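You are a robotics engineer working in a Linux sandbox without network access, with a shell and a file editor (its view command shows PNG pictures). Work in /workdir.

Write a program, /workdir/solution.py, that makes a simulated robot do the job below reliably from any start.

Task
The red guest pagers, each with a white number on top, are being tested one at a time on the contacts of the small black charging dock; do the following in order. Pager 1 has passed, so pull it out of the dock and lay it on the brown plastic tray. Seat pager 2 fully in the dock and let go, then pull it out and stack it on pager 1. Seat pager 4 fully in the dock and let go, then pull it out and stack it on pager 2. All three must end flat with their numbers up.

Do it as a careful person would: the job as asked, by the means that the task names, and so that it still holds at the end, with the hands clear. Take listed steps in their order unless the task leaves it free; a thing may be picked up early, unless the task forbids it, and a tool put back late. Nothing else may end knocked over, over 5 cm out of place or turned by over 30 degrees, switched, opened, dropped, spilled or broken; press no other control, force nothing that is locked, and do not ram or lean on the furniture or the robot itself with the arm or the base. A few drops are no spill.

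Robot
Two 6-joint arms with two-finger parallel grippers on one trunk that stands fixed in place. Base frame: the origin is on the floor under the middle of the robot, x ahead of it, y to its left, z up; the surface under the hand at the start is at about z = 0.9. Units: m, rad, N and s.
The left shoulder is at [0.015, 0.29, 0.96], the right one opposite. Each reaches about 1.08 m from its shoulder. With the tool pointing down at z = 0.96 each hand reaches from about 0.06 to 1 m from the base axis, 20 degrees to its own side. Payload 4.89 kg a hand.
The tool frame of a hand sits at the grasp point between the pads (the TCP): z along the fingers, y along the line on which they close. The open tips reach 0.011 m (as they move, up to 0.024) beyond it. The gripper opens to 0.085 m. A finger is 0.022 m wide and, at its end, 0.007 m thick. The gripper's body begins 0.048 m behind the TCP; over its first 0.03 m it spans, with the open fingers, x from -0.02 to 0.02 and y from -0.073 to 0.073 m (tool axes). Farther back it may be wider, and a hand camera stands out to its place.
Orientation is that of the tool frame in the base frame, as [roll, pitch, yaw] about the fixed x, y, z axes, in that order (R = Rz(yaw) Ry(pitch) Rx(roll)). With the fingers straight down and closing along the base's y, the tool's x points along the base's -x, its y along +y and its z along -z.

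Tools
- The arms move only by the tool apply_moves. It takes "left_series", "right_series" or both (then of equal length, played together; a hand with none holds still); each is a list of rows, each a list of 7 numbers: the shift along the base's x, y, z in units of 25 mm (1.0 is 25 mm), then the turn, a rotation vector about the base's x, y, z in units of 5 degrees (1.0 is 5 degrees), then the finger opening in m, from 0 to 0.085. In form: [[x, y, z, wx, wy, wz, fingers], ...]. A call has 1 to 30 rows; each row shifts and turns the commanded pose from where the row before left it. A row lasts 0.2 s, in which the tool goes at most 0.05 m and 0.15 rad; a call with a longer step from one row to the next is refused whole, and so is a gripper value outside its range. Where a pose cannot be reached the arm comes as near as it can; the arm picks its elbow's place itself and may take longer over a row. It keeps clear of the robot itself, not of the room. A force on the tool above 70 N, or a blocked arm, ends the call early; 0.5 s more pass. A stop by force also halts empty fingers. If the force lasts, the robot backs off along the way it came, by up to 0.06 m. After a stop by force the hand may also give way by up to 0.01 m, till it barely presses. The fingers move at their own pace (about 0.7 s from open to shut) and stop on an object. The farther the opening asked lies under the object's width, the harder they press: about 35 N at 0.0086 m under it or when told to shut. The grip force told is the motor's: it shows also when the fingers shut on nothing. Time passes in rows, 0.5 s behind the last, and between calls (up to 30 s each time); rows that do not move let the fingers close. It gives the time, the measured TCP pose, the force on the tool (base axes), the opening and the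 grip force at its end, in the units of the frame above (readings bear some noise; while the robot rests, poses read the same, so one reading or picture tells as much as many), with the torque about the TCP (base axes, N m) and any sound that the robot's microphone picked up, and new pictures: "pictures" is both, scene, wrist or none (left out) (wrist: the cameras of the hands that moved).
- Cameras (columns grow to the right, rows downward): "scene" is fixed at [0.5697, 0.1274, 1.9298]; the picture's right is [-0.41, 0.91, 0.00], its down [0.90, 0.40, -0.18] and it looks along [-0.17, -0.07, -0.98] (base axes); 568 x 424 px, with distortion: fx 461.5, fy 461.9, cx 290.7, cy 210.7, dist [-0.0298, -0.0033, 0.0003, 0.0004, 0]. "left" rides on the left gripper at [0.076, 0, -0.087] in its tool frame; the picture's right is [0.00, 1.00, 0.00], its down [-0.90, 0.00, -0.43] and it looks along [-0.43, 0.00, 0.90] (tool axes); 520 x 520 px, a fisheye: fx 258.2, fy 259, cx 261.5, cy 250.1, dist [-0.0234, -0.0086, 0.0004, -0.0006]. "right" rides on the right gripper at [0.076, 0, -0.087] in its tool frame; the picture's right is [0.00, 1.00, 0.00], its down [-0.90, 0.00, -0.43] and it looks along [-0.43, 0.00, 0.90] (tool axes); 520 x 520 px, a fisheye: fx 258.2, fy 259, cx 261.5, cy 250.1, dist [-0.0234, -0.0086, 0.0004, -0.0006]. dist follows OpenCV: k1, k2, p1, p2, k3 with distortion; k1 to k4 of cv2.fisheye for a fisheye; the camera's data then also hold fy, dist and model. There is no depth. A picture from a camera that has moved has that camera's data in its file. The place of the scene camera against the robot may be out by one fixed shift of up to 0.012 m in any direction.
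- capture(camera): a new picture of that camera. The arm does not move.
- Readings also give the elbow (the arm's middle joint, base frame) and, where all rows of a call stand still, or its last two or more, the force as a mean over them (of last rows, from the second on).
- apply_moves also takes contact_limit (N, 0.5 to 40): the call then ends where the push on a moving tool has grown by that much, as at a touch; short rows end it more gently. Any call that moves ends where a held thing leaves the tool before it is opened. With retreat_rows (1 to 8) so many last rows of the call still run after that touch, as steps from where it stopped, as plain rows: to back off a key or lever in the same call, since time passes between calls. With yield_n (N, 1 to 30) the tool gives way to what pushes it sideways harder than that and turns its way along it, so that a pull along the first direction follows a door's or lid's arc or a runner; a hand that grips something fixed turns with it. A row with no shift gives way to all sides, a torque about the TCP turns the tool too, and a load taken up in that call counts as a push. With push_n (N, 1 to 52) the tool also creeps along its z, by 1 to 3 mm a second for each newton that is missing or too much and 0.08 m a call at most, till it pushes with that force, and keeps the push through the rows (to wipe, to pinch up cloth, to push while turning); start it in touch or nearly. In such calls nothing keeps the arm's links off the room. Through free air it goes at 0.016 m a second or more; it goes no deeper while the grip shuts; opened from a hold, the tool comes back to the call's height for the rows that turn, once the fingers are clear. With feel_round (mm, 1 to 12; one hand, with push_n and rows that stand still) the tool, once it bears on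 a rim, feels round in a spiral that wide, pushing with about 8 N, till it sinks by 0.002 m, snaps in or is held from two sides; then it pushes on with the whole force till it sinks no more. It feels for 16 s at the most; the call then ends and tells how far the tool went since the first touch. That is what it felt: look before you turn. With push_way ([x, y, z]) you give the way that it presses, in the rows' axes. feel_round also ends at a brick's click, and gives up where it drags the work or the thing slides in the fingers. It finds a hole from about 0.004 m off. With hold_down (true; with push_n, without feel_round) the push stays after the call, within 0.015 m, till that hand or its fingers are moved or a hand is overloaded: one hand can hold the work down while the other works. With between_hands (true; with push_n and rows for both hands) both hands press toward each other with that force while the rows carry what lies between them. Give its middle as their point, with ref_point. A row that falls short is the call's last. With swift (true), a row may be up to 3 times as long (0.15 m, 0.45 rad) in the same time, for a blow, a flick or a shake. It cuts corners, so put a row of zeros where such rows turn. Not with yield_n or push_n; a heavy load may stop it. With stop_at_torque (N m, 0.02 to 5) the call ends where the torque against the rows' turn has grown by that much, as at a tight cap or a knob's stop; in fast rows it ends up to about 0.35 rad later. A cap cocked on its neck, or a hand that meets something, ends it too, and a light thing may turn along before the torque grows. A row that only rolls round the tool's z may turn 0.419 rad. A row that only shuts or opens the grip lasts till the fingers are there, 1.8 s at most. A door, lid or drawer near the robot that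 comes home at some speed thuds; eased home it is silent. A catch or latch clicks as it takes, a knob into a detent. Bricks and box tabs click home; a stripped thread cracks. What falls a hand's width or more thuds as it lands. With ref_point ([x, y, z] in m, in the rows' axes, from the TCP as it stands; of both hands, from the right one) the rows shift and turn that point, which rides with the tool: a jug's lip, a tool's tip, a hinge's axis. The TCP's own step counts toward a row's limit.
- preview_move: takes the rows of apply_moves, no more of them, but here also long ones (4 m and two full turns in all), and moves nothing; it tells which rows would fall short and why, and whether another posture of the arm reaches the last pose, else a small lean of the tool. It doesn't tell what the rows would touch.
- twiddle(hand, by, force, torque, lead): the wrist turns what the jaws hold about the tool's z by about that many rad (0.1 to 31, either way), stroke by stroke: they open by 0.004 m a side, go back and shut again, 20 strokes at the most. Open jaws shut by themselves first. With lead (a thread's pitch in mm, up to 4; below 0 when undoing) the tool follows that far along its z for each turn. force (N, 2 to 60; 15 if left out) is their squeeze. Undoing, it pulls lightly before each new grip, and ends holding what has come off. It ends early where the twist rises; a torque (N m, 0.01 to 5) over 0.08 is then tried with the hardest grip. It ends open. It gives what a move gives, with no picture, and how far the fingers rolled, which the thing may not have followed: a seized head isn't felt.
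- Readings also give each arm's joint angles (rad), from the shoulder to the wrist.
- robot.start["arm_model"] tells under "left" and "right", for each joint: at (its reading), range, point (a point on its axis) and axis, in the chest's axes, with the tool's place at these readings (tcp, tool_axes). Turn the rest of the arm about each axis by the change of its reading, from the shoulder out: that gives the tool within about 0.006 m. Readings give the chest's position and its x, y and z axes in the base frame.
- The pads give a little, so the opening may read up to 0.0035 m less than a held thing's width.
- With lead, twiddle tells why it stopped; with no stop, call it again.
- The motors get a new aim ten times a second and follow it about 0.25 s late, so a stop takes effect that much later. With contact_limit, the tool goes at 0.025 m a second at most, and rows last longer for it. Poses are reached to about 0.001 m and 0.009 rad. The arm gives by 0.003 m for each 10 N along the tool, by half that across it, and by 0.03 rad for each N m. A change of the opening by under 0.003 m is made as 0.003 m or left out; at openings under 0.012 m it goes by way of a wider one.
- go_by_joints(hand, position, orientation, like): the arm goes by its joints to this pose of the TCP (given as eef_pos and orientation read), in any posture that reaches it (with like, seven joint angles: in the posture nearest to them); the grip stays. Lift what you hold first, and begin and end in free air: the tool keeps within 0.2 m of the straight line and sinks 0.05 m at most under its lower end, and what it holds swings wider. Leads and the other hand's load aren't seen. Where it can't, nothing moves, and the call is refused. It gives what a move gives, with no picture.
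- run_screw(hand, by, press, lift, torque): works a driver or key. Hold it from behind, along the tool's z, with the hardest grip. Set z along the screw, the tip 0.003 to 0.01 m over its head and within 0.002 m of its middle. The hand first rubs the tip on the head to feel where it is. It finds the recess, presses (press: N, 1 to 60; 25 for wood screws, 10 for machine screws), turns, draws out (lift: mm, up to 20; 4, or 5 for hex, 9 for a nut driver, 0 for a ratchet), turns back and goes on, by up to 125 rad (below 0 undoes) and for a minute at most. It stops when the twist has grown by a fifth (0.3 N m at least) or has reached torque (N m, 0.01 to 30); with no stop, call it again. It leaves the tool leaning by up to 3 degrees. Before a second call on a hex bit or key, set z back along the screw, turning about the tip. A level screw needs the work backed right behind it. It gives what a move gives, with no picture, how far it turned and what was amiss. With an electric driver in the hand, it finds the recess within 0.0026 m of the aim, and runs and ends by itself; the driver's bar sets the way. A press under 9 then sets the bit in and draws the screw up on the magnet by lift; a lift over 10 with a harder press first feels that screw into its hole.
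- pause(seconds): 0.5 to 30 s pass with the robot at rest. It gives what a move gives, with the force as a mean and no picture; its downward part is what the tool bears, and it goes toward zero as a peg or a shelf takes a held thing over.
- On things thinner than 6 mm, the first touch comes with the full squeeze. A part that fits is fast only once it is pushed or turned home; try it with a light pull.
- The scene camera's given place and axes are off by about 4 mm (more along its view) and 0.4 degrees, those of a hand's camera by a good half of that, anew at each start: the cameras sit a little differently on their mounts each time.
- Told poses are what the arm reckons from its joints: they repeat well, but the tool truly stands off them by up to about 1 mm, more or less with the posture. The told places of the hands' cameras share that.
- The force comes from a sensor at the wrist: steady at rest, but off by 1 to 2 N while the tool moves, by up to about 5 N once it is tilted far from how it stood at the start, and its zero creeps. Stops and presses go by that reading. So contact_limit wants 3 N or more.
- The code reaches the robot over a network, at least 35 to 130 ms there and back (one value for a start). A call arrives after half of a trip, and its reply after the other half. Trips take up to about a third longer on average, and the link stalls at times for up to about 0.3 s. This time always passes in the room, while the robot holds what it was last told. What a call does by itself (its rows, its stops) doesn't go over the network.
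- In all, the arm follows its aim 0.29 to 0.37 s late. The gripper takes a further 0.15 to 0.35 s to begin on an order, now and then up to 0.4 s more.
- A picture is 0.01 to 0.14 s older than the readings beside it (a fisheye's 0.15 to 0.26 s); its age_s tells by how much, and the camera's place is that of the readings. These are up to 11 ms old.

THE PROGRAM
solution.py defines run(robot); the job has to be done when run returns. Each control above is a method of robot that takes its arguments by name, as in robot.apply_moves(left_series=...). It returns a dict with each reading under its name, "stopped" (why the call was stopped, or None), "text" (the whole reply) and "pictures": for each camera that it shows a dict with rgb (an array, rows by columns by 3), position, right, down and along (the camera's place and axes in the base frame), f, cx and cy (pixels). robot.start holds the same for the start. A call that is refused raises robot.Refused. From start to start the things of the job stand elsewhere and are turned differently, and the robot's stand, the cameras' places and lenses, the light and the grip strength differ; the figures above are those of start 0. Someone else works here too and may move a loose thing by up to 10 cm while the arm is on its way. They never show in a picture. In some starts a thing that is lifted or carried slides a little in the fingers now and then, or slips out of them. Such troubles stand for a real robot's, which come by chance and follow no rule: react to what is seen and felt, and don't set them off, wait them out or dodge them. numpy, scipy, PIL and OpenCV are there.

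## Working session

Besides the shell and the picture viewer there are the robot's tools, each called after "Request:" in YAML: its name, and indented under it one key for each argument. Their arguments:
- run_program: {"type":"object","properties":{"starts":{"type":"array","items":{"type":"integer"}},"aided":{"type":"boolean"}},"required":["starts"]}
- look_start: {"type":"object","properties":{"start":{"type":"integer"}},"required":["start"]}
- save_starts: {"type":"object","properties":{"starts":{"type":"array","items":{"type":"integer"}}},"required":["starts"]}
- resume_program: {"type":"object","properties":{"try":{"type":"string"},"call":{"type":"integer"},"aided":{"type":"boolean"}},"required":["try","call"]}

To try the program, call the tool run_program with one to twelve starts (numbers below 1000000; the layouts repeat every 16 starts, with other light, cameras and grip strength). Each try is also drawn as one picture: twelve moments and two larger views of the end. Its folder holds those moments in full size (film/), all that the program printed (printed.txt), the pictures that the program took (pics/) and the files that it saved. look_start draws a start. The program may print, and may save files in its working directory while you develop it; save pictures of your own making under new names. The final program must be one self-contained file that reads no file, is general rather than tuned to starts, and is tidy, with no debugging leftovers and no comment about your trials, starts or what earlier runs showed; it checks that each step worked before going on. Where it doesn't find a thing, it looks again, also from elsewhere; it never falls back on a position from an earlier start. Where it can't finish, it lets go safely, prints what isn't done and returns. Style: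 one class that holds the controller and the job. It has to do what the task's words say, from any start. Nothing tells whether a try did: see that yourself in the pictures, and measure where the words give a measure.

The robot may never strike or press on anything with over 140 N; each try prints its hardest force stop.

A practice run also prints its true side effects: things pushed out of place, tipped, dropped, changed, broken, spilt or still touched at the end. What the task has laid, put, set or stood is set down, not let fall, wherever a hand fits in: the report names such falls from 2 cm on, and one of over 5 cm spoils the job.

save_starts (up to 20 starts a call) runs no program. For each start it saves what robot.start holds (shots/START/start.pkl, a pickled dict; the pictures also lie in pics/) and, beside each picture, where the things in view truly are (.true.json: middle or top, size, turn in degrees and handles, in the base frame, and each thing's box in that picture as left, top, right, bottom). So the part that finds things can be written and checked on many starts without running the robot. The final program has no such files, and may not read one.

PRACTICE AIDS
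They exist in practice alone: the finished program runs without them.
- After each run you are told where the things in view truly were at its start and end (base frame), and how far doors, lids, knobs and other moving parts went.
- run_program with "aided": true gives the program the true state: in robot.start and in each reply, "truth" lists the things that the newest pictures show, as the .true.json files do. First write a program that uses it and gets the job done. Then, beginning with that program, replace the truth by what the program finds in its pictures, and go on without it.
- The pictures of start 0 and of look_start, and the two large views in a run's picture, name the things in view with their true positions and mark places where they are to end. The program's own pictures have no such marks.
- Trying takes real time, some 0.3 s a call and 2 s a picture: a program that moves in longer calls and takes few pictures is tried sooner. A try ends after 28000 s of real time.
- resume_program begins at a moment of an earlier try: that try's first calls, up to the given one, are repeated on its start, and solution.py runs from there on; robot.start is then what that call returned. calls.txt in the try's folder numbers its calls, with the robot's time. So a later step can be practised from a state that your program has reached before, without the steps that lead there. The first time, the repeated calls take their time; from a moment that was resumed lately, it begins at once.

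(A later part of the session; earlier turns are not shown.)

View /workdir/tmp/m.png

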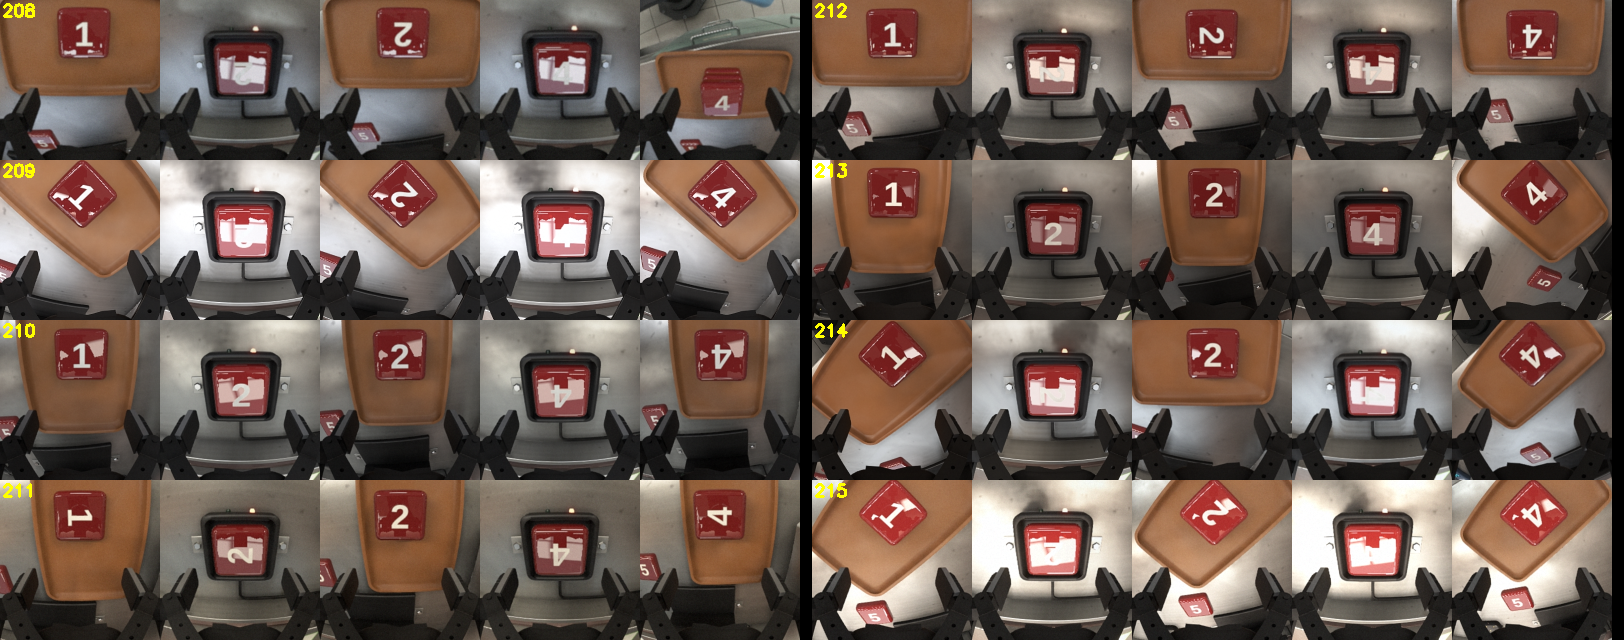

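Request:
run_program:
  starts: [1003,1214,2431,3654,4808,5961,7170,8397,9504,10661,11866,13031]

```text
start 1003: the program ran to its end; ended at 160 s after 104 calls; force stops 0; side effects: none; picture: runs/024_start1003/film.png
truly, at the start (base frame, m): guest pager middle [0.818, -0.04, 0.921], turned 90.0 degrees; order tray top [0.467, 0.266, 0.903], turned 2.0 degrees; guest pager middle [0.502, 0.003, 0.912], turned -123.0 degrees; pager dock top [0.818, -0.04, 0.91], turned -90.0 degrees; guest pager middle [0.619, -0.098, 0.912], turned -165.0 degrees; reader clear key middle [0.552, -0.303, 0.936], slid to -0.0 (shut 0.0, open 0.004); reader seven key middle [0.578, -0.303, 0.936], slid to -0.0 (shut 0.0, open 0.004); reader zero key middle [0.552, -0.33, 0.936], slid to -0.0 (shut 0.0, open 0.004); reader four key middle [0.604, -0.303, 0.936], slid to -0.0 (shut 0.0, open 0.004); reader eight key middle [0.578, -0.33, 0.936], slid to -0.0 (shut 0.0, open 0.004); reader one key middle [0.63, -0.303, 0.936], slid to -0.0 (shut 0.0, open 0.004); reader five key middle [0.604, -0.33, 0.936], slid to -0.0 (shut 0.0, open 0.004); teaspoon middle [0.448, -0.22, 0.907], turned 90.0 degrees; reader ok key middle [0.552, -0.357, 0.936], slid to -0.0 (shut 0.0, open 0.004); reader nine key middle [0.578, -0.357, 0.936], slid to -0.0 (shut 0.0, open 0.004); reader two key middle [0.63, -0.33, 0.936], slid to -0.0 (shut 0.0, open 0.004)
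truly, at the end (base frame, m): guest pager middle [0.473, 0.272, 0.916], turned 92.0 degrees; order tray top [0.467, 0.266, 0.903], turned 2.0 degrees; guest pager middle [0.472, 0.272, 0.94], turned -88.0 degrees; pager dock top [0.818, -0.04, 0.91], turned -90.0 degrees; guest pager middle [0.472, 0.272, 0.964], turned -179.0 degrees; paper napkin middle [0.448, 0.548, 0.9], its own corners [[0.548, 0.5, 0.9], [0.548, 0.5, 0.901], [0.348, 0.5, 0.9], [0.348, 0.5, 0.9]], 51% lying open; bain marie heat dial middle [0.564, 0.53, 0.95], turned to 270.0 degrees (shut 270.0, open 0.0)
truly, parts that move: reader clear key slides from 0 (shut) to 4 (open) mm: -0 at the start, -0 to -0 on the way, -0 at the end; reader seven key slides from 0 (shut) to 4 (open) mm: -0 at the start, -0 to -0 on the way, -0 at the end; reader zero key slides from 0 (shut) to 4 (open) mm: -0 at the start, -0 to -0 on the way, -0 at the end; reader four key slides from 0 (shut) to 4 (open) mm: -0 at the start, -0 to -0 on the way, -0 at the end; reader eight key slides from 0 (shut) to 4 (open) mm: -0 at the start, -0 to -0 on the way, -0 at the end; reader one key slides from 0 (shut) to 4 (open) mm: -0 at the start, -0 to -0 on the way, -0 at the end; reader five key slides from 0 (shut) to 4 (open) mm: -0 at the start, -0 to -0 on the way, -0 at the end; reader ok key slides from 0 (shut) to 4 (open) mm: -0 at the start, -0 to -0 on the way, -0 at the end
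Done: lay pager 1 on the tray.
Done: seat pager 2 in the dock.
Done: stack pager 2 on pager 1.
Done: seat pager 4 in the dock.
Done: stack pager 4 on pager 2.

start 1214: the program ran to its end; ended at 169 s after 106 calls; force stops 0; side effects: none; picture: runs/024_start1214/film.png
truly, at the start (base frame, m): guest pager middle [0.768, -0.04, 0.921], turned 90.0 degrees; order tray top [0.433, 0.203, 0.903], turned -65.0 degrees; guest pager middle [0.465, -0.043, 0.912], turned -50.0 degrees; pager dock top [0.768, -0.04, 0.91], turned -90.0 degrees; guest pager middle [0.519, -0.207, 0.912], turned -95.0 degrees; reader clear key middle [0.502, -0.303, 0.936], slid to -0.0 (shut 0.0, open 0.004); reader zero key middle [0.502, -0.33, 0.936], slid to -0.0 (shut 0.0, open 0.004); reader seven key middle [0.528, -0.303, 0.936], slid to -0.0 (shut 0.0, open 0.004); reader eight key middle [0.528, -0.33, 0.936], slid to -0.0 (shut 0.0, open 0.004); reader ok key middle [0.502, -0.357, 0.936], slid to -0.0 (shut 0.0, open 0.004); reader four key middle [0.554, -0.303, 0.936], slid to -0.0 (shut 0.0, open 0.004); reader nine key middle [0.528, -0.357, 0.936], slid to -0.0 (shut 0.0, open 0.004); reader five key middle [0.554, -0.33, 0.936], slid to -0.0 (shut 0.0, open 0.004); checker switch middle [0.761, 0.24, 1.025], turned to -26.0 degrees (shut -26.0, open 26.0); guest pager middle [0.62, 0.12, 0.912], turned 90.0 degrees; reader one key middle [0.58, -0.303, 0.936], slid to -0.0 (shut 0.0, open 0.004)
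truly, at the end (base frame, m): guest pager middle [0.431, 0.21, 0.916], turned 114.0 degrees; order tray top [0.433, 0.203, 0.903], turned -65.0 degrees; guest pager middle [0.43, 0.209, 0.94], turned -66.0 degrees; pager dock top [0.768, -0.04, 0.91], turned -90.0 degrees; guest pager middle [0.429, 0.209, 0.964], turned -66.0 degrees; bain marie heat dial middle [0.514, 0.53, 0.95], turned to 270.0 degrees (shut 270.0, open 0.0); paper napkin middle [0.398, 0.548, 0.9], its own corners [[0.498, 0.5, 0.9], [0.498, 0.5, 0.901], [0.298, 0.5, 0.9], [0.298, 0.5, 0.9]], 51% lying open; juice key middle [0.612, -0.588, 1.024], slid to -0.0 (shut 0.0, open 0.004); soda key middle [0.612, -0.63, 1.024], slid to -0.0 (shut 0.0, open 0.004); pan lid middle [0.687, 0.567, 1.13], turned -90.0 degrees; clear key middle [0.612, -0.672, 1.024], slid to -0.0 (shut 0.0, open 0.004); cash key middle [0.612, -0.714, 1.024], slid to -0.0 (shut 0.0, open 0.004)
truly, parts that move: reader clear key slides from 0 (shut) to 4 (open) mm: -0 at the start, -0 to -0 on the way, -0 at the end; reader zero key slides from 0 (shut) to 4 (open) mm: -0 at the start, -0 to -0 on the way, -0 at the end; reader seven key slides from 0 (shut) to 4 (open) mm: -0 at the start, -0 to -0 on the way, -0 at the end; reader eight key slides from 0 (shut) to 4 (open) mm: -0 at the start, -0 to -0 on the way, -0 at the end; reader ok key slides from 0 (shut) to 4 (open) mm: -0 at the start, -0 to -0 on the way, -0 at the end; reader four key slides from 0 (shut) to 4 (open) mm: -0 at the start, -0 to -0 on the way, -0 at the end; reader nine key slides from 0 (shut) to 4 (open) mm: -0 at the start, -0 to -0 on the way, -0 at the end; reader five key slides from 0 (shut) to 4 (open) mm: -0 at the start, -0 to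 -0 on the way, -0 at the end
Done: lay pager 1 on the tray.
Done: seat pager 2 in the dock.
Done: stack pager 2 on pager 1.
Done: seat pager 4 in the dock.
Done: stack pager 4 on pager 2.

start 2431: the program ran to its end; ended at 195 s after 111 calls; force stops 0; side effects: none; picture: runs/024_start2431/film.png
truly, at the start (base frame, m): guest pager middle [0.768, 0.01, 0.921], turned 90.0 degrees; order tray top [0.446, 0.385, 0.903], turned -174.0 degrees; guest pager middle [0.499, 0.058, 0.912], turned 172.0 degrees; pager dock top [0.768, 0.01, 0.91], turned -90.0 degrees; guest pager middle [0.523, -0.149, 0.912], turned 138.0 degrees; reader seven key middle [0.528, -0.253, 0.936], slid to -0.0 (shut 0.0, open 0.004); reader four key middle [0.554, -0.253, 0.936], slid to -0.0 (shut 0.0, open 0.004); reader clear key middle [0.502, -0.253, 0.936], slid to -0.0 (shut 0.0, open 0.004); reader one key middle [0.58, -0.253, 0.936], slid to -0.0 (shut 0.0, open 0.004); reader eight key middle [0.528, -0.28, 0.936], slid to -0.0 (shut 0.0, open 0.004); reader five key middle [0.554, -0.28, 0.936], slid to -0.0 (shut 0.0, open 0.004); reader zero key middle [0.502, -0.28, 0.936], slid to -0.0 (shut 0.0, open 0.004); reader two key middle [0.58, -0.28, 0.936], slid to -0.0 (shut 0.0, open 0.004); reader nine key middle [0.528, -0.307, 0.936], slid to -0.0 (shut 0.0, open 0.004); reader six key middle [0.554, -0.307, 0.936], slid to -0.0 (shut 0.0, open 0.004); reader ok key middle [0.502, -0.307, 0.936], slid to -0.0 (shut 0.0, open 0.004)
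truly, at the end (base frame, m): guest pager middle [0.432, 0.363, 0.916], turned 6.0 degrees; order tray top [0.446, 0.385, 0.903], turned -174.0 degrees; guest pager middle [0.433, 0.364, 0.94], turned 95.0 degrees; pager dock top [0.768, 0.01, 0.91], turned -90.0 degrees; guest pager middle [0.433, 0.364, 0.964], turned 95.0 degrees; bain marie heat dial middle [0.514, 0.58, 0.95], turned to 270.0 degrees (shut 270.0, open 0.0); paper napkin middle [0.398, 0.598, 0.9], its own corners [[0.498, 0.55, 0.9], [0.498, 0.55, 0.901], [0.298, 0.55, 0.9], [0.298, 0.55, 0.9]], 51% lying open; juice key middle [0.612, -0.538, 1.024], slid to -0.0 (shut 0.0, open 0.004); soda key middle [0.612, -0.58, 1.024], slid to -0.0 (shut 0.0, open 0.004); clear key middle [0.612, -0.622, 1.024], slid to -0.0 (shut 0.0, open 0.004); cash key middle [0.612, -0.664, 1.024], slid to -0.0 (shut 0.0, open 0.004); pan lid middle [0.687, 0.617, 1.13], turned -90.0 degrees
truly, parts that move: reader seven key slides from 0 (shut) to 4 (open) mm: -0 at the start, -0 to -0 on the way, -0 at the end; reader four key slides from 0 (shut) to 4 (open) mm: -0 at the start, -0 to -0 on the way, -0 at the end; reader clear key slides from 0 (shut) to 4 (open) mm: -0 at the start, -0 to -0 on the way, -0 at the end; reader one key slides from 0 (shut) to 4 (open) mm: -0 at the start, -0 to -0 on the way, -0 at the end; reader eight key slides from 0 (shut) to 4 (open) mm: -0 at the start, -0 to -0 on the way, -0 at the end; reader five key slides from 0 (shut) to 4 (open) mm: -0 at the start, -0 to -0 on the way, -0 at the end; reader zero key slides from 0 (shut) to 4 (open) mm: -0 at the start, -0 to -0 on the way, -0 at the end; reader two key slides from 0 (shut) to 4 (open) mm: -0 at the start, -0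 to -0 on the way, -0 at the end
Done: lay pager 1 on the tray.
Done: seat pager 2 in the dock.
Done: stack pager 2 on pager 1.
Done: seat pager 4 in the dock.
Done: stack pager 4 on pager 2.

start 3654: the program ran to its end; ended at 185 s after 105 calls; force stops 0; side effects: none; picture: runs/024_start3654/film.png
truly, at the start (base frame, m): guest pager middle [0.818, 0.01, 0.921], turned 90.0 degrees; order tray top [0.443, 0.292, 0.903], turned 103.0 degrees; guest pager middle [0.61, -0.036, 0.912], turned 17.0 degrees; pager dock top [0.818, 0.01, 0.91], turned -90.0 degrees; guest pager middle [0.654, -0.169, 0.912], turned -26.0 degrees; reader clear key middle [0.552, -0.253, 0.936], slid to -0.0 (shut 0.0, open 0.004); reader zero key middle [0.552, -0.28, 0.936], slid to -0.0 (shut 0.0, open 0.004); order tray middle [0.443, 0.292, 0.907], turned 103.0 degrees; reader seven key middle [0.578, -0.253, 0.936], slid to -0.0 (shut 0.0, open 0.004); reader ok key middle [0.552, -0.307, 0.936], slid to -0.0 (shut 0.0, open 0.004); reader eight key middle [0.578, -0.28, 0.936], slid to -0.0 (shut 0.0, open 0.004); reader nine key middle [0.578, -0.307, 0.936], slid to -0.0 (shut 0.0, open 0.004); reader four key middle [0.604, -0.253, 0.936], slid to -0.0 (shut 0.0, open 0.004); reader five key middle [0.604, -0.28, 0.936], slid to -0.0 (shut 0.0, open 0.004); reader six key middle [0.604, -0.307, 0.936], slid to -0.0 (shut 0.0, open 0.004); reader one key middle [0.63, -0.253, 0.936], slid to -0.0 (shut 0.0, open 0.004)
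truly, at the end (base frame, m): guest pager middle [0.44, 0.289, 0.916], turned 118.0 degrees; order tray top [0.443, 0.292, 0.903], turned 103.0 degrees; guest pager middle [0.439, 0.29, 0.94], turned -62.0 degrees; pager dock top [0.818, 0.01, 0.91], turned -90.0 degrees; guest pager middle [0.439, 0.289, 0.964], turned -62.0 degrees; paper napkin middle [0.448, 0.598, 0.9], its own corners [[0.548, 0.55, 0.9], [0.548, 0.55, 0.901], [0.348, 0.55, 0.9], [0.348, 0.55, 0.9]], 51% lying open; bain marie heat dial middle [0.564, 0.58, 0.95], turned to 270.0 degrees (shut 270.0, open 0.0)
truly, parts that move: reader clear key slides from 0 (shut) to 4 (open) mm: -0 at the start, -0 to -0 on the way, -0 at the end; reader zero key slides from 0 (shut) to 4 (open) mm: -0 at the start, -0 to -0 on the way, -0 at the end; reader seven key slides from 0 (shut) to 4 (open) mm: -0 at the start, -0 to -0 on the way, -0 at the end; reader ok key slides from 0 (shut) to 4 (open) mm: -0 at the start, -0 to -0 on the way, -0 at the end; reader eight key slides from 0 (shut) to 4 (open) mm: -0 at the start, -0 to -0 on the way, -0 at the end; reader nine key slides from 0 (shut) to 4 (open) mm: -0 at the start, -0 to -0 on the way, -0 at the end; reader four key slides from 0 (shut) to 4 (open) mm: -0 at the start, -0 to -0 on the way, -0 at the end; reader five key slides from 0 (shut) to 4 (open) mm: -0 at the start, -0 to -0 on the way, -0 at the end
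Done: lay pager 1 on the tray.
Done: seat pager 2 in the dock.
Done: stack pager 2 on pager 1.
Done: seat pager 4 in the dock.
Done: stack pager 4 on pager 2.

start 4808: the program ran to its end; ended at 301 s after 178 calls; force stops 0; side effects: none; picture: runs/024_start4808/film.png
truly, at the start (base frame, m): guest pager middle [0.768, 0.01, 0.921], turned 90.0 degrees; order tray top [0.487, 0.391, 0.903], turned -171.0 degrees; guest pager middle [0.505, 0.089, 0.912], turned 49.0 degrees; pager dock top [0.768, 0.01, 0.91], turned -90.0 degrees; guest pager middle [0.574, -0.094, 0.912], turned 55.0 degrees; reader four key middle [0.554, -0.253, 0.936], slid to -0.0 (shut 0.0, open 0.004); reader seven key middle [0.528, -0.253, 0.936], slid to -0.0 (shut 0.0, open 0.004); reader one key middle [0.58, -0.253, 0.936], slid to -0.0 (shut 0.0, open 0.004); reader clear key middle [0.502, -0.253, 0.936], slid to -0.0 (shut 0.0, open 0.004); reader five key middle [0.554, -0.28, 0.936], slid to -0.0 (shut 0.0, open 0.004); reader eight key middle [0.528, -0.28, 0.936], slid to -0.0 (shut 0.0, open 0.004); reader two key middle [0.58, -0.28, 0.936], slid to -0.0 (shut 0.0, open 0.004); reader zero key middle [0.502, -0.28, 0.936], slid to -0.0 (shut 0.0, open 0.004); reader six key middle [0.554, -0.307, 0.936], slid to -0.0 (shut 0.0, open 0.004); reader nine key middle [0.528, -0.307, 0.936], slid to -0.0 (shut 0.0, open 0.004); reader three key middle [0.58, -0.307, 0.936], slid to -0.0 (shut 0.0, open 0.004)
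truly, at the end (base frame, m): guest pager middle [0.47, 0.377, 0.916], turned 8.0 degrees; order tray top [0.487, 0.391, 0.903], turned -171.0 degrees; guest pager middle [0.469, 0.376, 0.94], turned 7.0 degrees; pager dock top [0.768, 0.01, 0.91], turned -90.0 degrees; guest pager middle [0.47, 0.377, 0.964], turned 8.0 degrees; bain marie heat dial middle [0.514, 0.58, 0.95], turned to 270.0 degrees (shut 270.0, open 0.0); paper napkin middle [0.398, 0.598, 0.9], its own corners [[0.498, 0.55, 0.9], [0.498, 0.55, 0.901], [0.298, 0.55, 0.9], [0.298, 0.55, 0.9]], 51% lying open; juice key middle [0.612, -0.538, 1.024], slid to -0.0 (shut 0.0, open 0.004); soda key middle [0.612, -0.58, 1.024], slid to -0.0 (shut 0.0, open 0.004); clear key middle [0.612, -0.622, 1.024], slid to -0.0 (shut 0.0, open 0.004); cash key middle [0.612, -0.664, 1.024], slid to -0.0 (shut 0.0, open 0.004); pan lid middle [0.687, 0.617, 1.13], turned -90.0 degrees
truly, parts that move: reader four key slides from 0 (shut) to 4 (open) mm: -0 at the start, -0 to -0 on the way, -0 at the end; reader seven key slides from 0 (shut) to 4 (open) mm: -0 at the start, -0 to -0 on the way, -0 at the end; reader one key slides from 0 (shut) to 4 (open) mm: -0 at the start, -0 to -0 on the way, -0 at the end; reader clear key slides from 0 (shut) to 4 (open) mm: -0 at the start, -0 to -0 on the way, -0 at the end; reader five key slides from 0 (shut) to 4 (open) mm: -0 at the start, -0 to -0 on the way, -0 at the end; reader eight key slides from 0 (shut) to 4 (open) mm: -0 at the start, -0 to -0 on the way, -0 at the end; reader two key slides from 0 (shut) to 4 (open) mm: -0 at the start, -0 to -0 on the way, -0 at the end; reader zero key slides from 0 (shut) to 4 (open) mm: -0 at the start, -0 to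 -0 on the way, -0 at the end
Pager 1 slipped out of the fingers.
Done: lay pager 1 on the tray.
Done: seat pager 2 in the dock.
Done: stack pager 2 on pager 1.
Done: seat pager 4 in the dock.
Pager 4 slipped out of the fingers.
Done: stack pager 4 on pager 2.

start 5961: the program ran to its end; ended at 224 s after 128 calls; force stops 0; side effects: none; picture: runs/024_start5961/film.png
truly, at the start (base frame, m): guest pager middle [0.818, -0.04, 0.921], turned 90.0 degrees; order tray top [0.538, 0.331, 0.903], turned -7.0 degrees; guest pager middle [0.465, -0.075, 0.912], turned 1.0 degrees; pager dock top [0.818, -0.04, 0.91], turned -90.0 degrees; guest pager middle [0.609, -0.183, 0.912], turned 22.0 degrees; guest pager middle [0.67, 0.12, 0.912], turned 90.0 degrees; order tray middle [0.538, 0.331, 0.907], turned -7.0 degrees; teaspoon middle [0.448, -0.22, 0.907], turned 90.0 degrees; checker switch middle [0.811, 0.24, 1.025], turned to -26.0 degrees (shut -26.0, open 26.0); reader clear key middle [0.552, -0.303, 0.936], slid to -0.0 (shut 0.0, open 0.004); reader seven key middle [0.578, -0.303, 0.936], slid to -0.0 (shut 0.0, open 0.004); reader zero key middle [0.552, -0.33, 0.936], slid to -0.0 (shut 0.0, open 0.004); reader four key middle [0.604, -0.303, 0.936], slid to -0.0 (shut 0.0, open 0.004); reader eight key middle [0.578, -0.33, 0.936], slid to -0.0 (shut 0.0, open 0.004); reader ok key middle [0.552, -0.357, 0.936], slid to -0.0 (shut 0.0, open 0.004); reader five key middle [0.604, -0.33, 0.936], slid to -0.0 (shut 0.0, open 0.004)
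truly, at the end (base frame, m): guest pager middle [0.48, 0.329, 0.916], turned 172.0 degrees; order tray top [0.538, 0.331, 0.903], turned -7.0 degrees; guest pager middle [0.48, 0.33, 0.94], turned -9.0 degrees; pager dock top [0.818, -0.04, 0.91], turned -90.0 degrees; guest pager middle [0.481, 0.33, 0.964], turned -9.0 degrees; paper napkin middle [0.448, 0.548, 0.9], its own corners [[0.548, 0.5, 0.9], [0.548, 0.5, 0.901], [0.348, 0.5, 0.9], [0.348, 0.5, 0.9]], 51% lying open; bain marie heat dial middle [0.564, 0.53, 0.95], turned to 270.0 degrees (shut 270.0, open 0.0)
truly, parts that move: checker switch turns from -26 (shut) to 26 (open) degrees: -26 at the start, -26 to -26 on the way, -26 at the end; reader clear key slides from 0 (shut) to 4 (open) mm: -0 at the start, -0 to -0 on the way, -0 at the end; reader seven key slides from 0 (shut) to 4 (open) mm: -0 at the start, -0 to -0 on the way, -0 at the end; reader zero key slides from 0 (shut) to 4 (open) mm: -0 at the start, -0 to -0 on the way, -0 at the end; reader four key slides from 0 (shut) to 4 (open) mm: -0 at the start, -0 to -0 on the way, -0 at the end; reader eight key slides from 0 (shut) to 4 (open) mm: -0 at the start, -0 to -0 on the way, -0 at the end; reader ok key slides from 0 (shut) to 4 (open) mm: -0 at the start, -0 to -0 on the way, -0 at the end; reader five key slides from 0 (shut) to 4 (open) mm: -0 at the start, -0 to -0 on the way, -0 at the end
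Pager 1 slipped out of the fingers.
Pager 1 slipped out of the fingers.
Done: lay pager 1 on the tray.
Done: seat pager 2 in the dock.
Done: stack pager 2 on pager 1.
Done: seat pager 4 in the dock.
Done: stack pager 4 on pager 2.

start 7170: the program ran to its end; ended at 182 s after 106 calls; force stops 0; side effects: none; picture: runs/024_start7170/film.png
truly, at the start (base frame, m): guest pager middle [0.818, -0.09, 0.921], turned 90.0 degrees; order tray top [0.541, 0.24, 0.903], turned 174.0 degrees; guest pager middle [0.519, -0.105, 0.912], turned 126.0 degrees; pager dock top [0.818, -0.09, 0.91], turned -90.0 degrees; guest pager middle [0.615, -0.27, 0.912], turned -80.0 degrees; reader clear key middle [0.552, -0.353, 0.936], slid to -0.0 (shut 0.0, open 0.004); order tray middle [0.541, 0.24, 0.907], turned 174.0 degrees; reader seven key middle [0.578, -0.353, 0.936], slid to -0.0 (shut 0.0, open 0.004); teaspoon middle [0.448, -0.27, 0.907], turned 90.0 degrees; reader zero key middle [0.552, -0.38, 0.936], slid to -0.0 (shut 0.0, open 0.004); reader four key middle [0.604, -0.353, 0.936], slid to -0.0 (shut 0.0, open 0.004); reader eight key middle [0.578, -0.38, 0.936], slid to -0.0 (shut 0.0, open 0.004); reader ok key middle [0.552, -0.407, 0.936], slid to -0.0 (shut 0.0, open 0.004); reader one key middle [0.63, -0.353, 0.936], slid to -0.0 (shut 0.0, open 0.004); reader five key middle [0.604, -0.38, 0.936], slid to -0.0 (shut 0.0, open 0.004); reader nine key middle [0.578, -0.407, 0.936], slid to -0.0 (shut 0.0, open 0.004)
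truly, at the end (base frame, m): guest pager middle [0.549, 0.234, 0.916], turned 86.0 degrees; order tray top [0.541, 0.24, 0.903], turned 173.0 degrees; guest pager middle [0.549, 0.233, 0.94], turned 86.0 degrees; pager dock top [0.818, -0.09, 0.91], turned -90.0 degrees; guest pager middle [0.548, 0.233, 0.964], turned -94.0 degrees; paper napkin middle [0.448, 0.498, 0.9], its own corners [[0.548, 0.45, 0.9], [0.548, 0.45, 0.901], [0.348, 0.45, 0.9], [0.348, 0.45, 0.9]], 51% lying open; bain marie heat dial middle [0.564, 0.48, 0.95], turned to 270.0 degrees (shut 270.0, open 0.0)
truly, parts that move: reader clear key slides from 0 (shut) to 4 (open) mm: -0 at the start, -0 to -0 on the way, -0 at the end; reader seven key slides from 0 (shut) to 4 (open) mm: -0 at the start, -0 to -0 on the way, -0 at the end; reader zero key slides from 0 (shut) to 4 (open) mm: -0 at the start, -0 to -0 on the way, -0 at the end; reader four key slides from 0 (shut) to 4 (open) mm: -0 at the start, -0 to -0 on the way, -0 at the end; reader eight key slides from 0 (shut) to 4 (open) mm: -0 at the start, -0 to -0 on the way, -0 at the end; reader ok key slides from 0 (shut) to 4 (open) mm: -0 at the start, -0 to -0 on the way, -0 at the end; reader one key slides from 0 (shut) to 4 (open) mm: -0 at the start, -0 to -0 on the way, -0 at the end; reader five key slides from 0 (shut) to 4 (open) mm: -0 at the start, -0 to -0 on the way, -0 at the end
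Done: lay pager 1 on the tray.
Done: seat pager 2 in the dock.
Done: stack pager 2 on pager 1.
Done: seat pager 4 in the dock.
Done: stack pager 4 on pager 2.

start 8397: the program ran to its end; ended at 227 s after 149 calls; force stops 0; side effects: none; picture: runs/024_start8397/film.png
truly, at the start (base frame, m): guest pager middle [0.818, -0.04, 0.921], turned 90.0 degrees; order tray top [0.487, 0.305, 0.903], turned -90.0 degrees; guest pager middle [0.414, -0.001, 0.912], turned 162.0 degrees; pager dock top [0.818, -0.04, 0.91], turned -90.0 degrees; guest pager middle [0.604, -0.081, 0.912], turned -47.0 degrees; order tray middle [0.487, 0.305, 0.907], turned -90.0 degrees; guest pager middle [0.67, 0.12, 0.912], turned 90.0 degrees; teaspoon middle [0.448, -0.22, 0.907], turned 90.0 degrees; reader clear key middle [0.552, -0.303, 0.936], slid to -0.0 (shut 0.0, open 0.004); reader seven key middle [0.578, -0.303, 0.936], slid to -0.0 (shut 0.0, open 0.004); reader zero key middle [0.552, -0.33, 0.936], slid to -0.0 (shut 0.0, open 0.004); reader four key middle [0.604, -0.303, 0.936], slid to -0.0 (shut 0.0, open 0.004); reader eight key middle [0.578, -0.33, 0.936], slid to -0.0 (shut 0.0, open 0.004); reader ok key middle [0.552, -0.357, 0.936], slid to -0.0 (shut 0.0, open 0.004); reader one key middle [0.63, -0.303, 0.936], slid to -0.0 (shut 0.0, open 0.004); reader five key middle [0.604, -0.33, 0.936], slid to -0.0 (shut 0.0, open 0.004)
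truly, at the end (base frame, m): guest pager middle [0.496, 0.305, 0.916], turned -1.0 degrees; order tray top [0.487, 0.305, 0.903], turned -91.0 degrees; guest pager middle [0.496, 0.305, 0.94], turned 90.0 degrees; pager dock top [0.818, -0.04, 0.91], turned -90.0 degrees; guest pager middle [0.496, 0.306, 0.964], turned 90.0 degrees; paper napkin middle [0.448, 0.548, 0.9], its own corners [[0.548, 0.5, 0.9], [0.548, 0.5, 0.901], [0.348, 0.5, 0.9], [0.348, 0.5, 0.9]], 51% lying open; bain marie heat dial middle [0.564, 0.53, 0.95], turned to 270.0 degrees (shut 270.0, open 0.0)
truly, parts that move: reader clear key slides from 0 (shut) to 4 (open) mm: -0 at the start, -0 to -0 on the way, -0 at the end; reader seven key slides from 0 (shut) to 4 (open) mm: -0 at the start, -0 to -0 on the way, -0 at the end; reader zero key slides from 0 (shut) to 4 (open) mm: -0 at the start, -0 to -0 on the way, -0 at the end; reader four key slides from 0 (shut) to 4 (open) mm: -0 at the start, -0 to -0 on the way, -0 at the end; reader eight key slides from 0 (shut) to 4 (open) mm: -0 at the start, -0 to -0 on the way, -0 at the end; reader ok key slides from 0 (shut) to 4 (open) mm: -0 at the start, -0 to -0 on the way, -0 at the end; reader one key slides from 0 (shut) to 4 (open) mm: -0 at the start, -0 to -0 on the way, -0 at the end; reader five key slides from 0 (shut) to 4 (open) mm: -0 at the start, -0 to -0 on the way, -0 at the end
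Done: lay pager 1 on the tray.
Pager 2 slipped out of the fingers.
Done: seat pager 2 in the dock.
Pager 2 slipped out of the fingers.
Done: stack pager 2 on pager 1.
Pager 4 slipped out of the fingers.
Done: seat pager 4 in the dock.
Pager 4 slipped out of the fingers.
Done: stack pager 4 on pager 2.

start 9504: the program ran to its end; ended at 169 s after 104 calls; force stops 0; side effects: none; picture: runs/024_start9504/film.png
truly, at the start (base frame, m): guest pager middle [0.768, -0.04, 0.921], turned 90.0 degrees; order tray top [0.408, 0.272, 0.903], turned -101.0 degrees; guest pager middle [0.415, -0.052, 0.912], turned -128.0 degrees; pager dock top [0.768, -0.04, 0.91], turned -90.0 degrees; guest pager middle [0.597, -0.151, 0.912], turned 99.0 degrees; reader clear key middle [0.502, -0.303, 0.936], slid to -0.0 (shut 0.0, open 0.004); reader seven key middle [0.528, -0.303, 0.936], slid to -0.0 (shut 0.0, open 0.004); reader four key middle [0.554, -0.303, 0.936], slid to -0.0 (shut 0.0, open 0.004); reader zero key middle [0.502, -0.33, 0.936], slid to -0.0 (shut 0.0, open 0.004); reader eight key middle [0.528, -0.33, 0.936], slid to -0.0 (shut 0.0, open 0.004); reader one key middle [0.58, -0.303, 0.936], slid to -0.0 (shut 0.0, open 0.004); reader five key middle [0.554, -0.33, 0.936], slid to -0.0 (shut 0.0, open 0.004); reader ok key middle [0.502, -0.357, 0.936], slid to -0.0 (shut 0.0, open 0.004); reader nine key middle [0.528, -0.357, 0.936], slid to -0.0 (shut 0.0, open 0.004); reader two key middle [0.58, -0.33, 0.936], slid to -0.0 (shut 0.0, open 0.004); reader six key middle [0.554, -0.357, 0.936], slid to -0.0 (shut 0.0, open 0.004)
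truly, at the end (base frame, m): guest pager middle [0.406, 0.281, 0.916], turned 80.0 degrees; order tray top [0.408, 0.272, 0.903], turned -101.0 degrees; guest pager middle [0.405, 0.281, 0.94], turned -100.0 degrees; pager dock top [0.768, -0.04, 0.91], turned -90.0 degrees; guest pager middle [0.404, 0.282, 0.964], turned 80.0 degrees; bain marie heat dial middle [0.514, 0.53, 0.95], turned to 270.0 degrees (shut 270.0, open 0.0); paper napkin middle [0.398, 0.548, 0.9], its own corners [[0.498, 0.5, 0.9], [0.498, 0.5, 0.901], [0.298, 0.5, 0.9], [0.298, 0.5, 0.9]], 51% lying open; juice key middle [0.612, -0.588, 1.024], slid to -0.0 (shut 0.0, open 0.004); soda key middle [0.612, -0.63, 1.024], slid to -0.0 (shut 0.0, open 0.004); pan lid middle [0.687, 0.567, 1.13], turned -90.0 degrees; clear key middle [0.612, -0.672, 1.024], slid to -0.0 (shut 0.0, open 0.004); cash key middle [0.612, -0.714, 1.024], slid to -0.0 (shut 0.0, open 0.004)
truly, parts that move: reader clear key slides from 0 (shut) to 4 (open) mm: -0 at the start, -0 to -0 on the way, -0 at the end; reader seven key slides from 0 (shut) to 4 (open) mm: -0 at the start, -0 to -0 on the way, -0 at the end; reader four key slides from 0 (shut) to 4 (open) mm: -0 at the start, -0 to -0 on the way, -0 at the end; reader zero key slides from 0 (shut) to 4 (open) mm: -0 at the start, -0 to -0 on the way, -0 at the end; reader eight key slides from 0 (shut) to 4 (open) mm: -0 at the start, -0 to -0 on the way, -0 at the end; reader one key slides from 0 (shut) to 4 (open) mm: -0 at the start, -0 to -0 on the way, -0 at the end; reader five key slides from 0 (shut) to 4 (open) mm: -0 at the start, -0 to -0 on the way, -0 at the end; reader ok key slides from 0 (shut) to 4 (open) mm: -0 at the start, -0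 to -0 on the way, -0 at the end
Done: lay pager 1 on the tray.
Done: seat pager 2 in the dock.
Done: stack pager 2 on pager 1.
Done: seat pager 4 in the dock.
Done: stack pager 4 on pager 2.

start 10661: the program ran to its end; ended at 227 s after 147 calls; force stops 0; side effects: none; picture: runs/024_start10661/film.png
truly, at the start (base frame, m): guest pager middle [0.768, -0.04, 0.921], turned 90.0 degrees; order tray top [0.495, 0.295, 0.903], turned 164.0 degrees; guest pager middle [0.355, -0.07, 0.912], turned 69.0 degrees; pager dock top [0.768, -0.04, 0.91], turned -90.0 degrees; guest pager middle [0.511, -0.148, 0.912], turned 45.0 degrees; checker switch middle [0.761, 0.24, 1.025], turned to -26.0 degrees (shut -26.0, open 26.0); reader clear key middle [0.502, -0.303, 0.936], slid to -0.0 (shut 0.0, open 0.004); teaspoon middle [0.398, -0.22, 0.907], turned 90.0 degrees; order tray middle [0.495, 0.295, 0.907], turned 164.0 degrees; reader seven key middle [0.528, -0.303, 0.936], slid to -0.0 (shut 0.0, open 0.004); guest pager middle [0.62, 0.12, 0.912], turned 90.0 degrees; reader zero key middle [0.502, -0.33, 0.936], slid to -0.0 (shut 0.0, open 0.004); reader four key middle [0.554, -0.303, 0.936], slid to -0.0 (shut 0.0, open 0.004); reader eight key middle [0.528, -0.33, 0.936], slid to -0.0 (shut 0.0, open 0.004); reader one key middle [0.58, -0.303, 0.936], slid to -0.0 (shut 0.0, open 0.004); reader five key middle [0.554, -0.33, 0.936], slid to -0.0 (shut 0.0, open 0.004)
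truly, at the end (base frame, m): guest pager middle [0.484, 0.29, 0.916], turned 76.0 degrees; order tray top [0.495, 0.295, 0.903], turned 164.0 degrees; guest pager middle [0.483, 0.29, 0.94], turned 75.0 degrees; pager dock top [0.768, -0.04, 0.91], turned -90.0 degrees; guest pager middle [0.484, 0.29, 0.964], turned -14.0 degrees; bain marie heat dial middle [0.514, 0.53, 0.95], turned to 270.0 degrees (shut 270.0, open 0.0); paper napkin middle [0.398, 0.548, 0.9], its own corners [[0.498, 0.5, 0.9], [0.498, 0.5, 0.901], [0.298, 0.5, 0.9], [0.298, 0.5, 0.9]], 51% lying open; juice key middle [0.612, -0.588, 1.024], slid to -0.0 (shut 0.0, open 0.004); soda key middle [0.612, -0.63, 1.024], slid to -0.0 (shut 0.0, open 0.004); pan lid middle [0.687, 0.567, 1.13], turned -90.0 degrees; clear key middle [0.612, -0.672, 1.024], slid to -0.0 (shut 0.0, open 0.004); cash key middle [0.612, -0.714, 1.024], slid to -0.0 (shut 0.0, open 0.004)
truly, parts that move: checker switch turns from -26 (shut) to 26 (open) degrees: -26 at the start, -26 to -26 on the way, -26 at the end; reader clear key slides from 0 (shut) to 4 (open) mm: -0 at the start, -0 to -0 on the way, -0 at the end; reader seven key slides from 0 (shut) to 4 (open) mm: -0 at the start, -0 to -0 on the way, -0 at the end; reader zero key slides from 0 (shut) to 4 (open) mm: -0 at the start, -0 to -0 on the way, -0 at the end; reader four key slides from 0 (shut) to 4 (open) mm: -0 at the start, -0 to -0 on the way, -0 at the end; reader eight key slides from 0 (shut) to 4 (open) mm: -0 at the start, -0 to -0 on the way, -0 at the end; reader one key slides from 0 (shut) to 4 (open) mm: -0 at the start, -0 to -0 on the way, -0 at the end; reader five key slides from 0 (shut) to 4 (open) mm: -0 at the start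, -0 to -0 on the way, -0 at the end
Pager 1 slipped out of the fingers.
Done: lay pager 1 on the tray.
Pager 2 slipped out of the fingers.
Done: seat pager 2 in the dock.
Done: stack pager 2 on pager 1.
Pager 4 slipped out of the fingers.
Done: seat pager 4 in the dock.
Pager 4 slipped out of the fingers.
Done: stack pager 4 on pager 2.

start 11866: the program ran to its end; ended at 181 s after 116 calls; force stops 0; side effects: none; picture: runs/024_start11866/film.png
truly, at the start (base frame, m): guest pager middle [0.768, -0.09, 0.921], turned 90.0 degrees; order tray top [0.442, 0.259, 0.903], turned -161.0 degrees; guest pager middle [0.462, -0.043, 0.912], turned -63.0 degrees; pager dock top [0.768, -0.09, 0.91], turned -90.0 degrees; guest pager middle [0.582, -0.25, 0.912], turned -146.0 degrees; checker switch middle [0.761, 0.19, 1.025], turned to -26.0 degrees (shut -26.0, open 26.0); reader clear key middle [0.502, -0.353, 0.936], slid to -0.0 (shut 0.0, open 0.004); reader seven key middle [0.528, -0.353, 0.936], slid to -0.0 (shut 0.0, open 0.004); reader four key middle [0.554, -0.353, 0.936], slid to -0.0 (shut 0.0, open 0.004); reader zero key middle [0.502, -0.38, 0.936], slid to -0.0 (shut 0.0, open 0.004); reader eight key middle [0.528, -0.38, 0.936], slid to -0.0 (shut 0.0, open 0.004); reader one key middle [0.58, -0.353, 0.936], slid to -0.0 (shut 0.0, open 0.004); reader five key middle [0.554, -0.38, 0.936], slid to -0.0 (shut 0.0, open 0.004); order tray middle [0.442, 0.259, 0.907], turned -161.0 degrees; reader ok key middle [0.502, -0.407, 0.936], slid to -0.0 (shut 0.0, open 0.004); guest pager middle [0.62, 0.07, 0.912], turned 90.0 degrees
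truly, at the end (base frame, m): guest pager middle [0.444, 0.255, 0.916], turned 110.0 degrees; order tray top [0.442, 0.259, 0.903], turned -161.0 degrees; guest pager middle [0.444, 0.254, 0.94], turned -71.0 degrees; pager dock top [0.768, -0.09, 0.91], turned -90.0 degrees; guest pager middle [0.444, 0.254, 0.964], turned -161.0 degrees; paper napkin middle [0.398, 0.498, 0.9], its own corners [[0.498, 0.45, 0.9], [0.498, 0.45, 0.901], [0.298, 0.45, 0.9], [0.298, 0.45, 0.9]], 51% lying open; bain marie heat dial middle [0.514, 0.48, 0.95], turned to 270.0 degrees (shut 270.0, open 0.0); juice key middle [0.612, -0.638, 1.024], slid to -0.0 (shut 0.0, open 0.004); pan lid middle [0.687, 0.517, 1.13], turned -90.0 degrees; soda key middle [0.612, -0.68, 1.024], slid to -0.0 (shut 0.0, open 0.004); reader ok key middle [0.502, -0.407, 0.936], slid to -0.0 (shut 0.0, open 0.004); reader zero key middle [0.502, -0.38, 0.936], slid to -0.0 (shut 0.0, open 0.004)
truly, parts that move: checker switch turns from -26 (shut) to 26 (open) degrees: -26 at the start, -26 to -26 on the way, -26 at the end; reader clear key slides from 0 (shut) to 4 (open) mm: -0 at the start, -0 to -0 on the way, -0 at the end; reader seven key slides from 0 (shut) to 4 (open) mm: -0 at the start, -0 to -0 on the way, -0 at the end; reader four key slides from 0 (shut) to 4 (open) mm: -0 at the start, -0 to -0 on the way, -0 at the end; reader zero key slides from 0 (shut) to 4 (open) mm: -0 at the start, -0 to -0 on the way, -0 at the end; reader eight key slides from 0 (shut) to 4 (open) mm: -0 at the start, -0 to -0 on the way, -0 at the end; reader one key slides from 0 (shut) to 4 (open) mm: -0 at the start, -0 to -0 on the way, -0 at the end; reader five key slides from 0 (shut) to 4 (open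) mm: -0 at the start, -0 to -0 on the way, -0 at the end
Done: lay pager 1 on the tray.
Done: seat pager 2 in the dock.
Done: stack pager 2 on pager 1.
Pager 4 slipped out of the fingers.
Done: seat pager 4 in the dock.
Done: stack pager 4 on pager 2.

start 13031: the program ran to its end; ended at 161 s after 104 calls; force stops 0; side effects: none; picture: runs/024_start13031/film.png
truly, at the start (base frame, m): guest pager middle [0.768, -0.04, 0.921], turned 90.0 degrees; order tray top [0.422, 0.217, 0.903], turned -59.0 degrees; guest pager middle [0.484, -0.072, 0.912], turned -80.0 degrees; pager dock top [0.768, -0.04, 0.91], turned -90.0 degrees; guest pager middle [0.585, -0.133, 0.912], turned -11.0 degrees; reader four key middle [0.554, -0.303, 0.936], slid to -0.0 (shut 0.0, open 0.004); reader seven key middle [0.528, -0.303, 0.936], slid to -0.0 (shut 0.0, open 0.004); reader one key middle [0.58, -0.303, 0.936], slid to -0.0 (shut 0.0, open 0.004); reader clear key middle [0.502, -0.303, 0.936], slid to -0.0 (shut 0.0, open 0.004); reader five key middle [0.554, -0.33, 0.936], slid to -0.0 (shut 0.0, open 0.004); reader eight key middle [0.528, -0.33, 0.936], slid to -0.0 (shut 0.0, open 0.004); reader two key middle [0.58, -0.33, 0.936], slid to -0.0 (shut 0.0, open 0.004); checker switch middle [0.761, 0.24, 1.025], turned to -26.0 degrees (shut -26.0, open 26.0); reader zero key middle [0.502, -0.33, 0.936], slid to -0.0 (shut 0.0, open 0.004); guest pager middle [0.62, 0.12, 0.912], turned 90.0 degrees; reader six key middle [0.554, -0.357, 0.936], slid to -0.0 (shut 0.0, open 0.004)
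truly, at the end (base frame, m): guest pager middle [0.436, 0.231, 0.916], turned 32.0 degrees; order tray top [0.422, 0.217, 0.903], turned -59.0 degrees; guest pager middle [0.435, 0.231, 0.94], turned -148.0 degrees; pager dock top [0.768, -0.04, 0.91], turned -90.0 degrees; guest pager middle [0.436, 0.232, 0.964], turned -58.0 degrees; bain marie heat dial middle [0.514, 0.53, 0.95], turned to 270.0 degrees (shut 270.0, open 0.0); paper napkin middle [0.398, 0.548, 0.9], its own corners [[0.498, 0.5, 0.9], [0.498, 0.5, 0.901], [0.298, 0.5, 0.9], [0.298, 0.5, 0.9]], 51% lying open; juice key middle [0.612, -0.588, 1.024], slid to -0.0 (shut 0.0, open 0.004); soda key middle [0.612, -0.63, 1.024], slid to -0.0 (shut 0.0, open 0.004); pan lid middle [0.687, 0.567, 1.13], turned -90.0 degrees; clear key middle [0.612, -0.672, 1.024], slid to -0.0 (shut 0.0, open 0.004); cash key middle [0.612, -0.714, 1.024], slid to -0.0 (shut 0.0, open 0.004)
truly, parts that move: reader four key slides from 0 (shut) to 4 (open) mm: -0 at the start, -0 to -0 on the way, -0 at the end; reader seven key slides from 0 (shut) to 4 (open) mm: -0 at the start, -0 to -0 on the way, -0 at the end; reader one key slides from 0 (shut) to 4 (open) mm: -0 at the start, -0 to -0 on the way, -0 at the end; reader clear key slides from 0 (shut) to 4 (open) mm: -0 at the start, -0 to -0 on the way, -0 at the end; reader five key slides from 0 (shut) to 4 (open) mm: -0 at the start, -0 to -0 on the way, -0 at the end; reader eight key slides from 0 (shut) to 4 (open) mm: -0 at the start, -0 to -0 on the way, -0 at the end; reader two key slides from 0 (shut) to 4 (open) mm: -0 at the start, -0 to -0 on the way, -0 at the end; checker switch turns from -26 (shut) to 26 (open) degrees: -26 at the start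, -26 to -26 on the way, -26 at the end
Done: lay pager 1 on the tray.
Done: seat pager 2 in the dock.
Done: stack pager 2 on pager 1.
Done: seat pager 4 in the dock.
Done: stack pager 4 on pager 2.
```

```bash
cd /workdir && cmp job.py solution.py && echo same && wc -l solution.py && python tmp/sheet.py 024
```

```text
same
1477 solution.py
```

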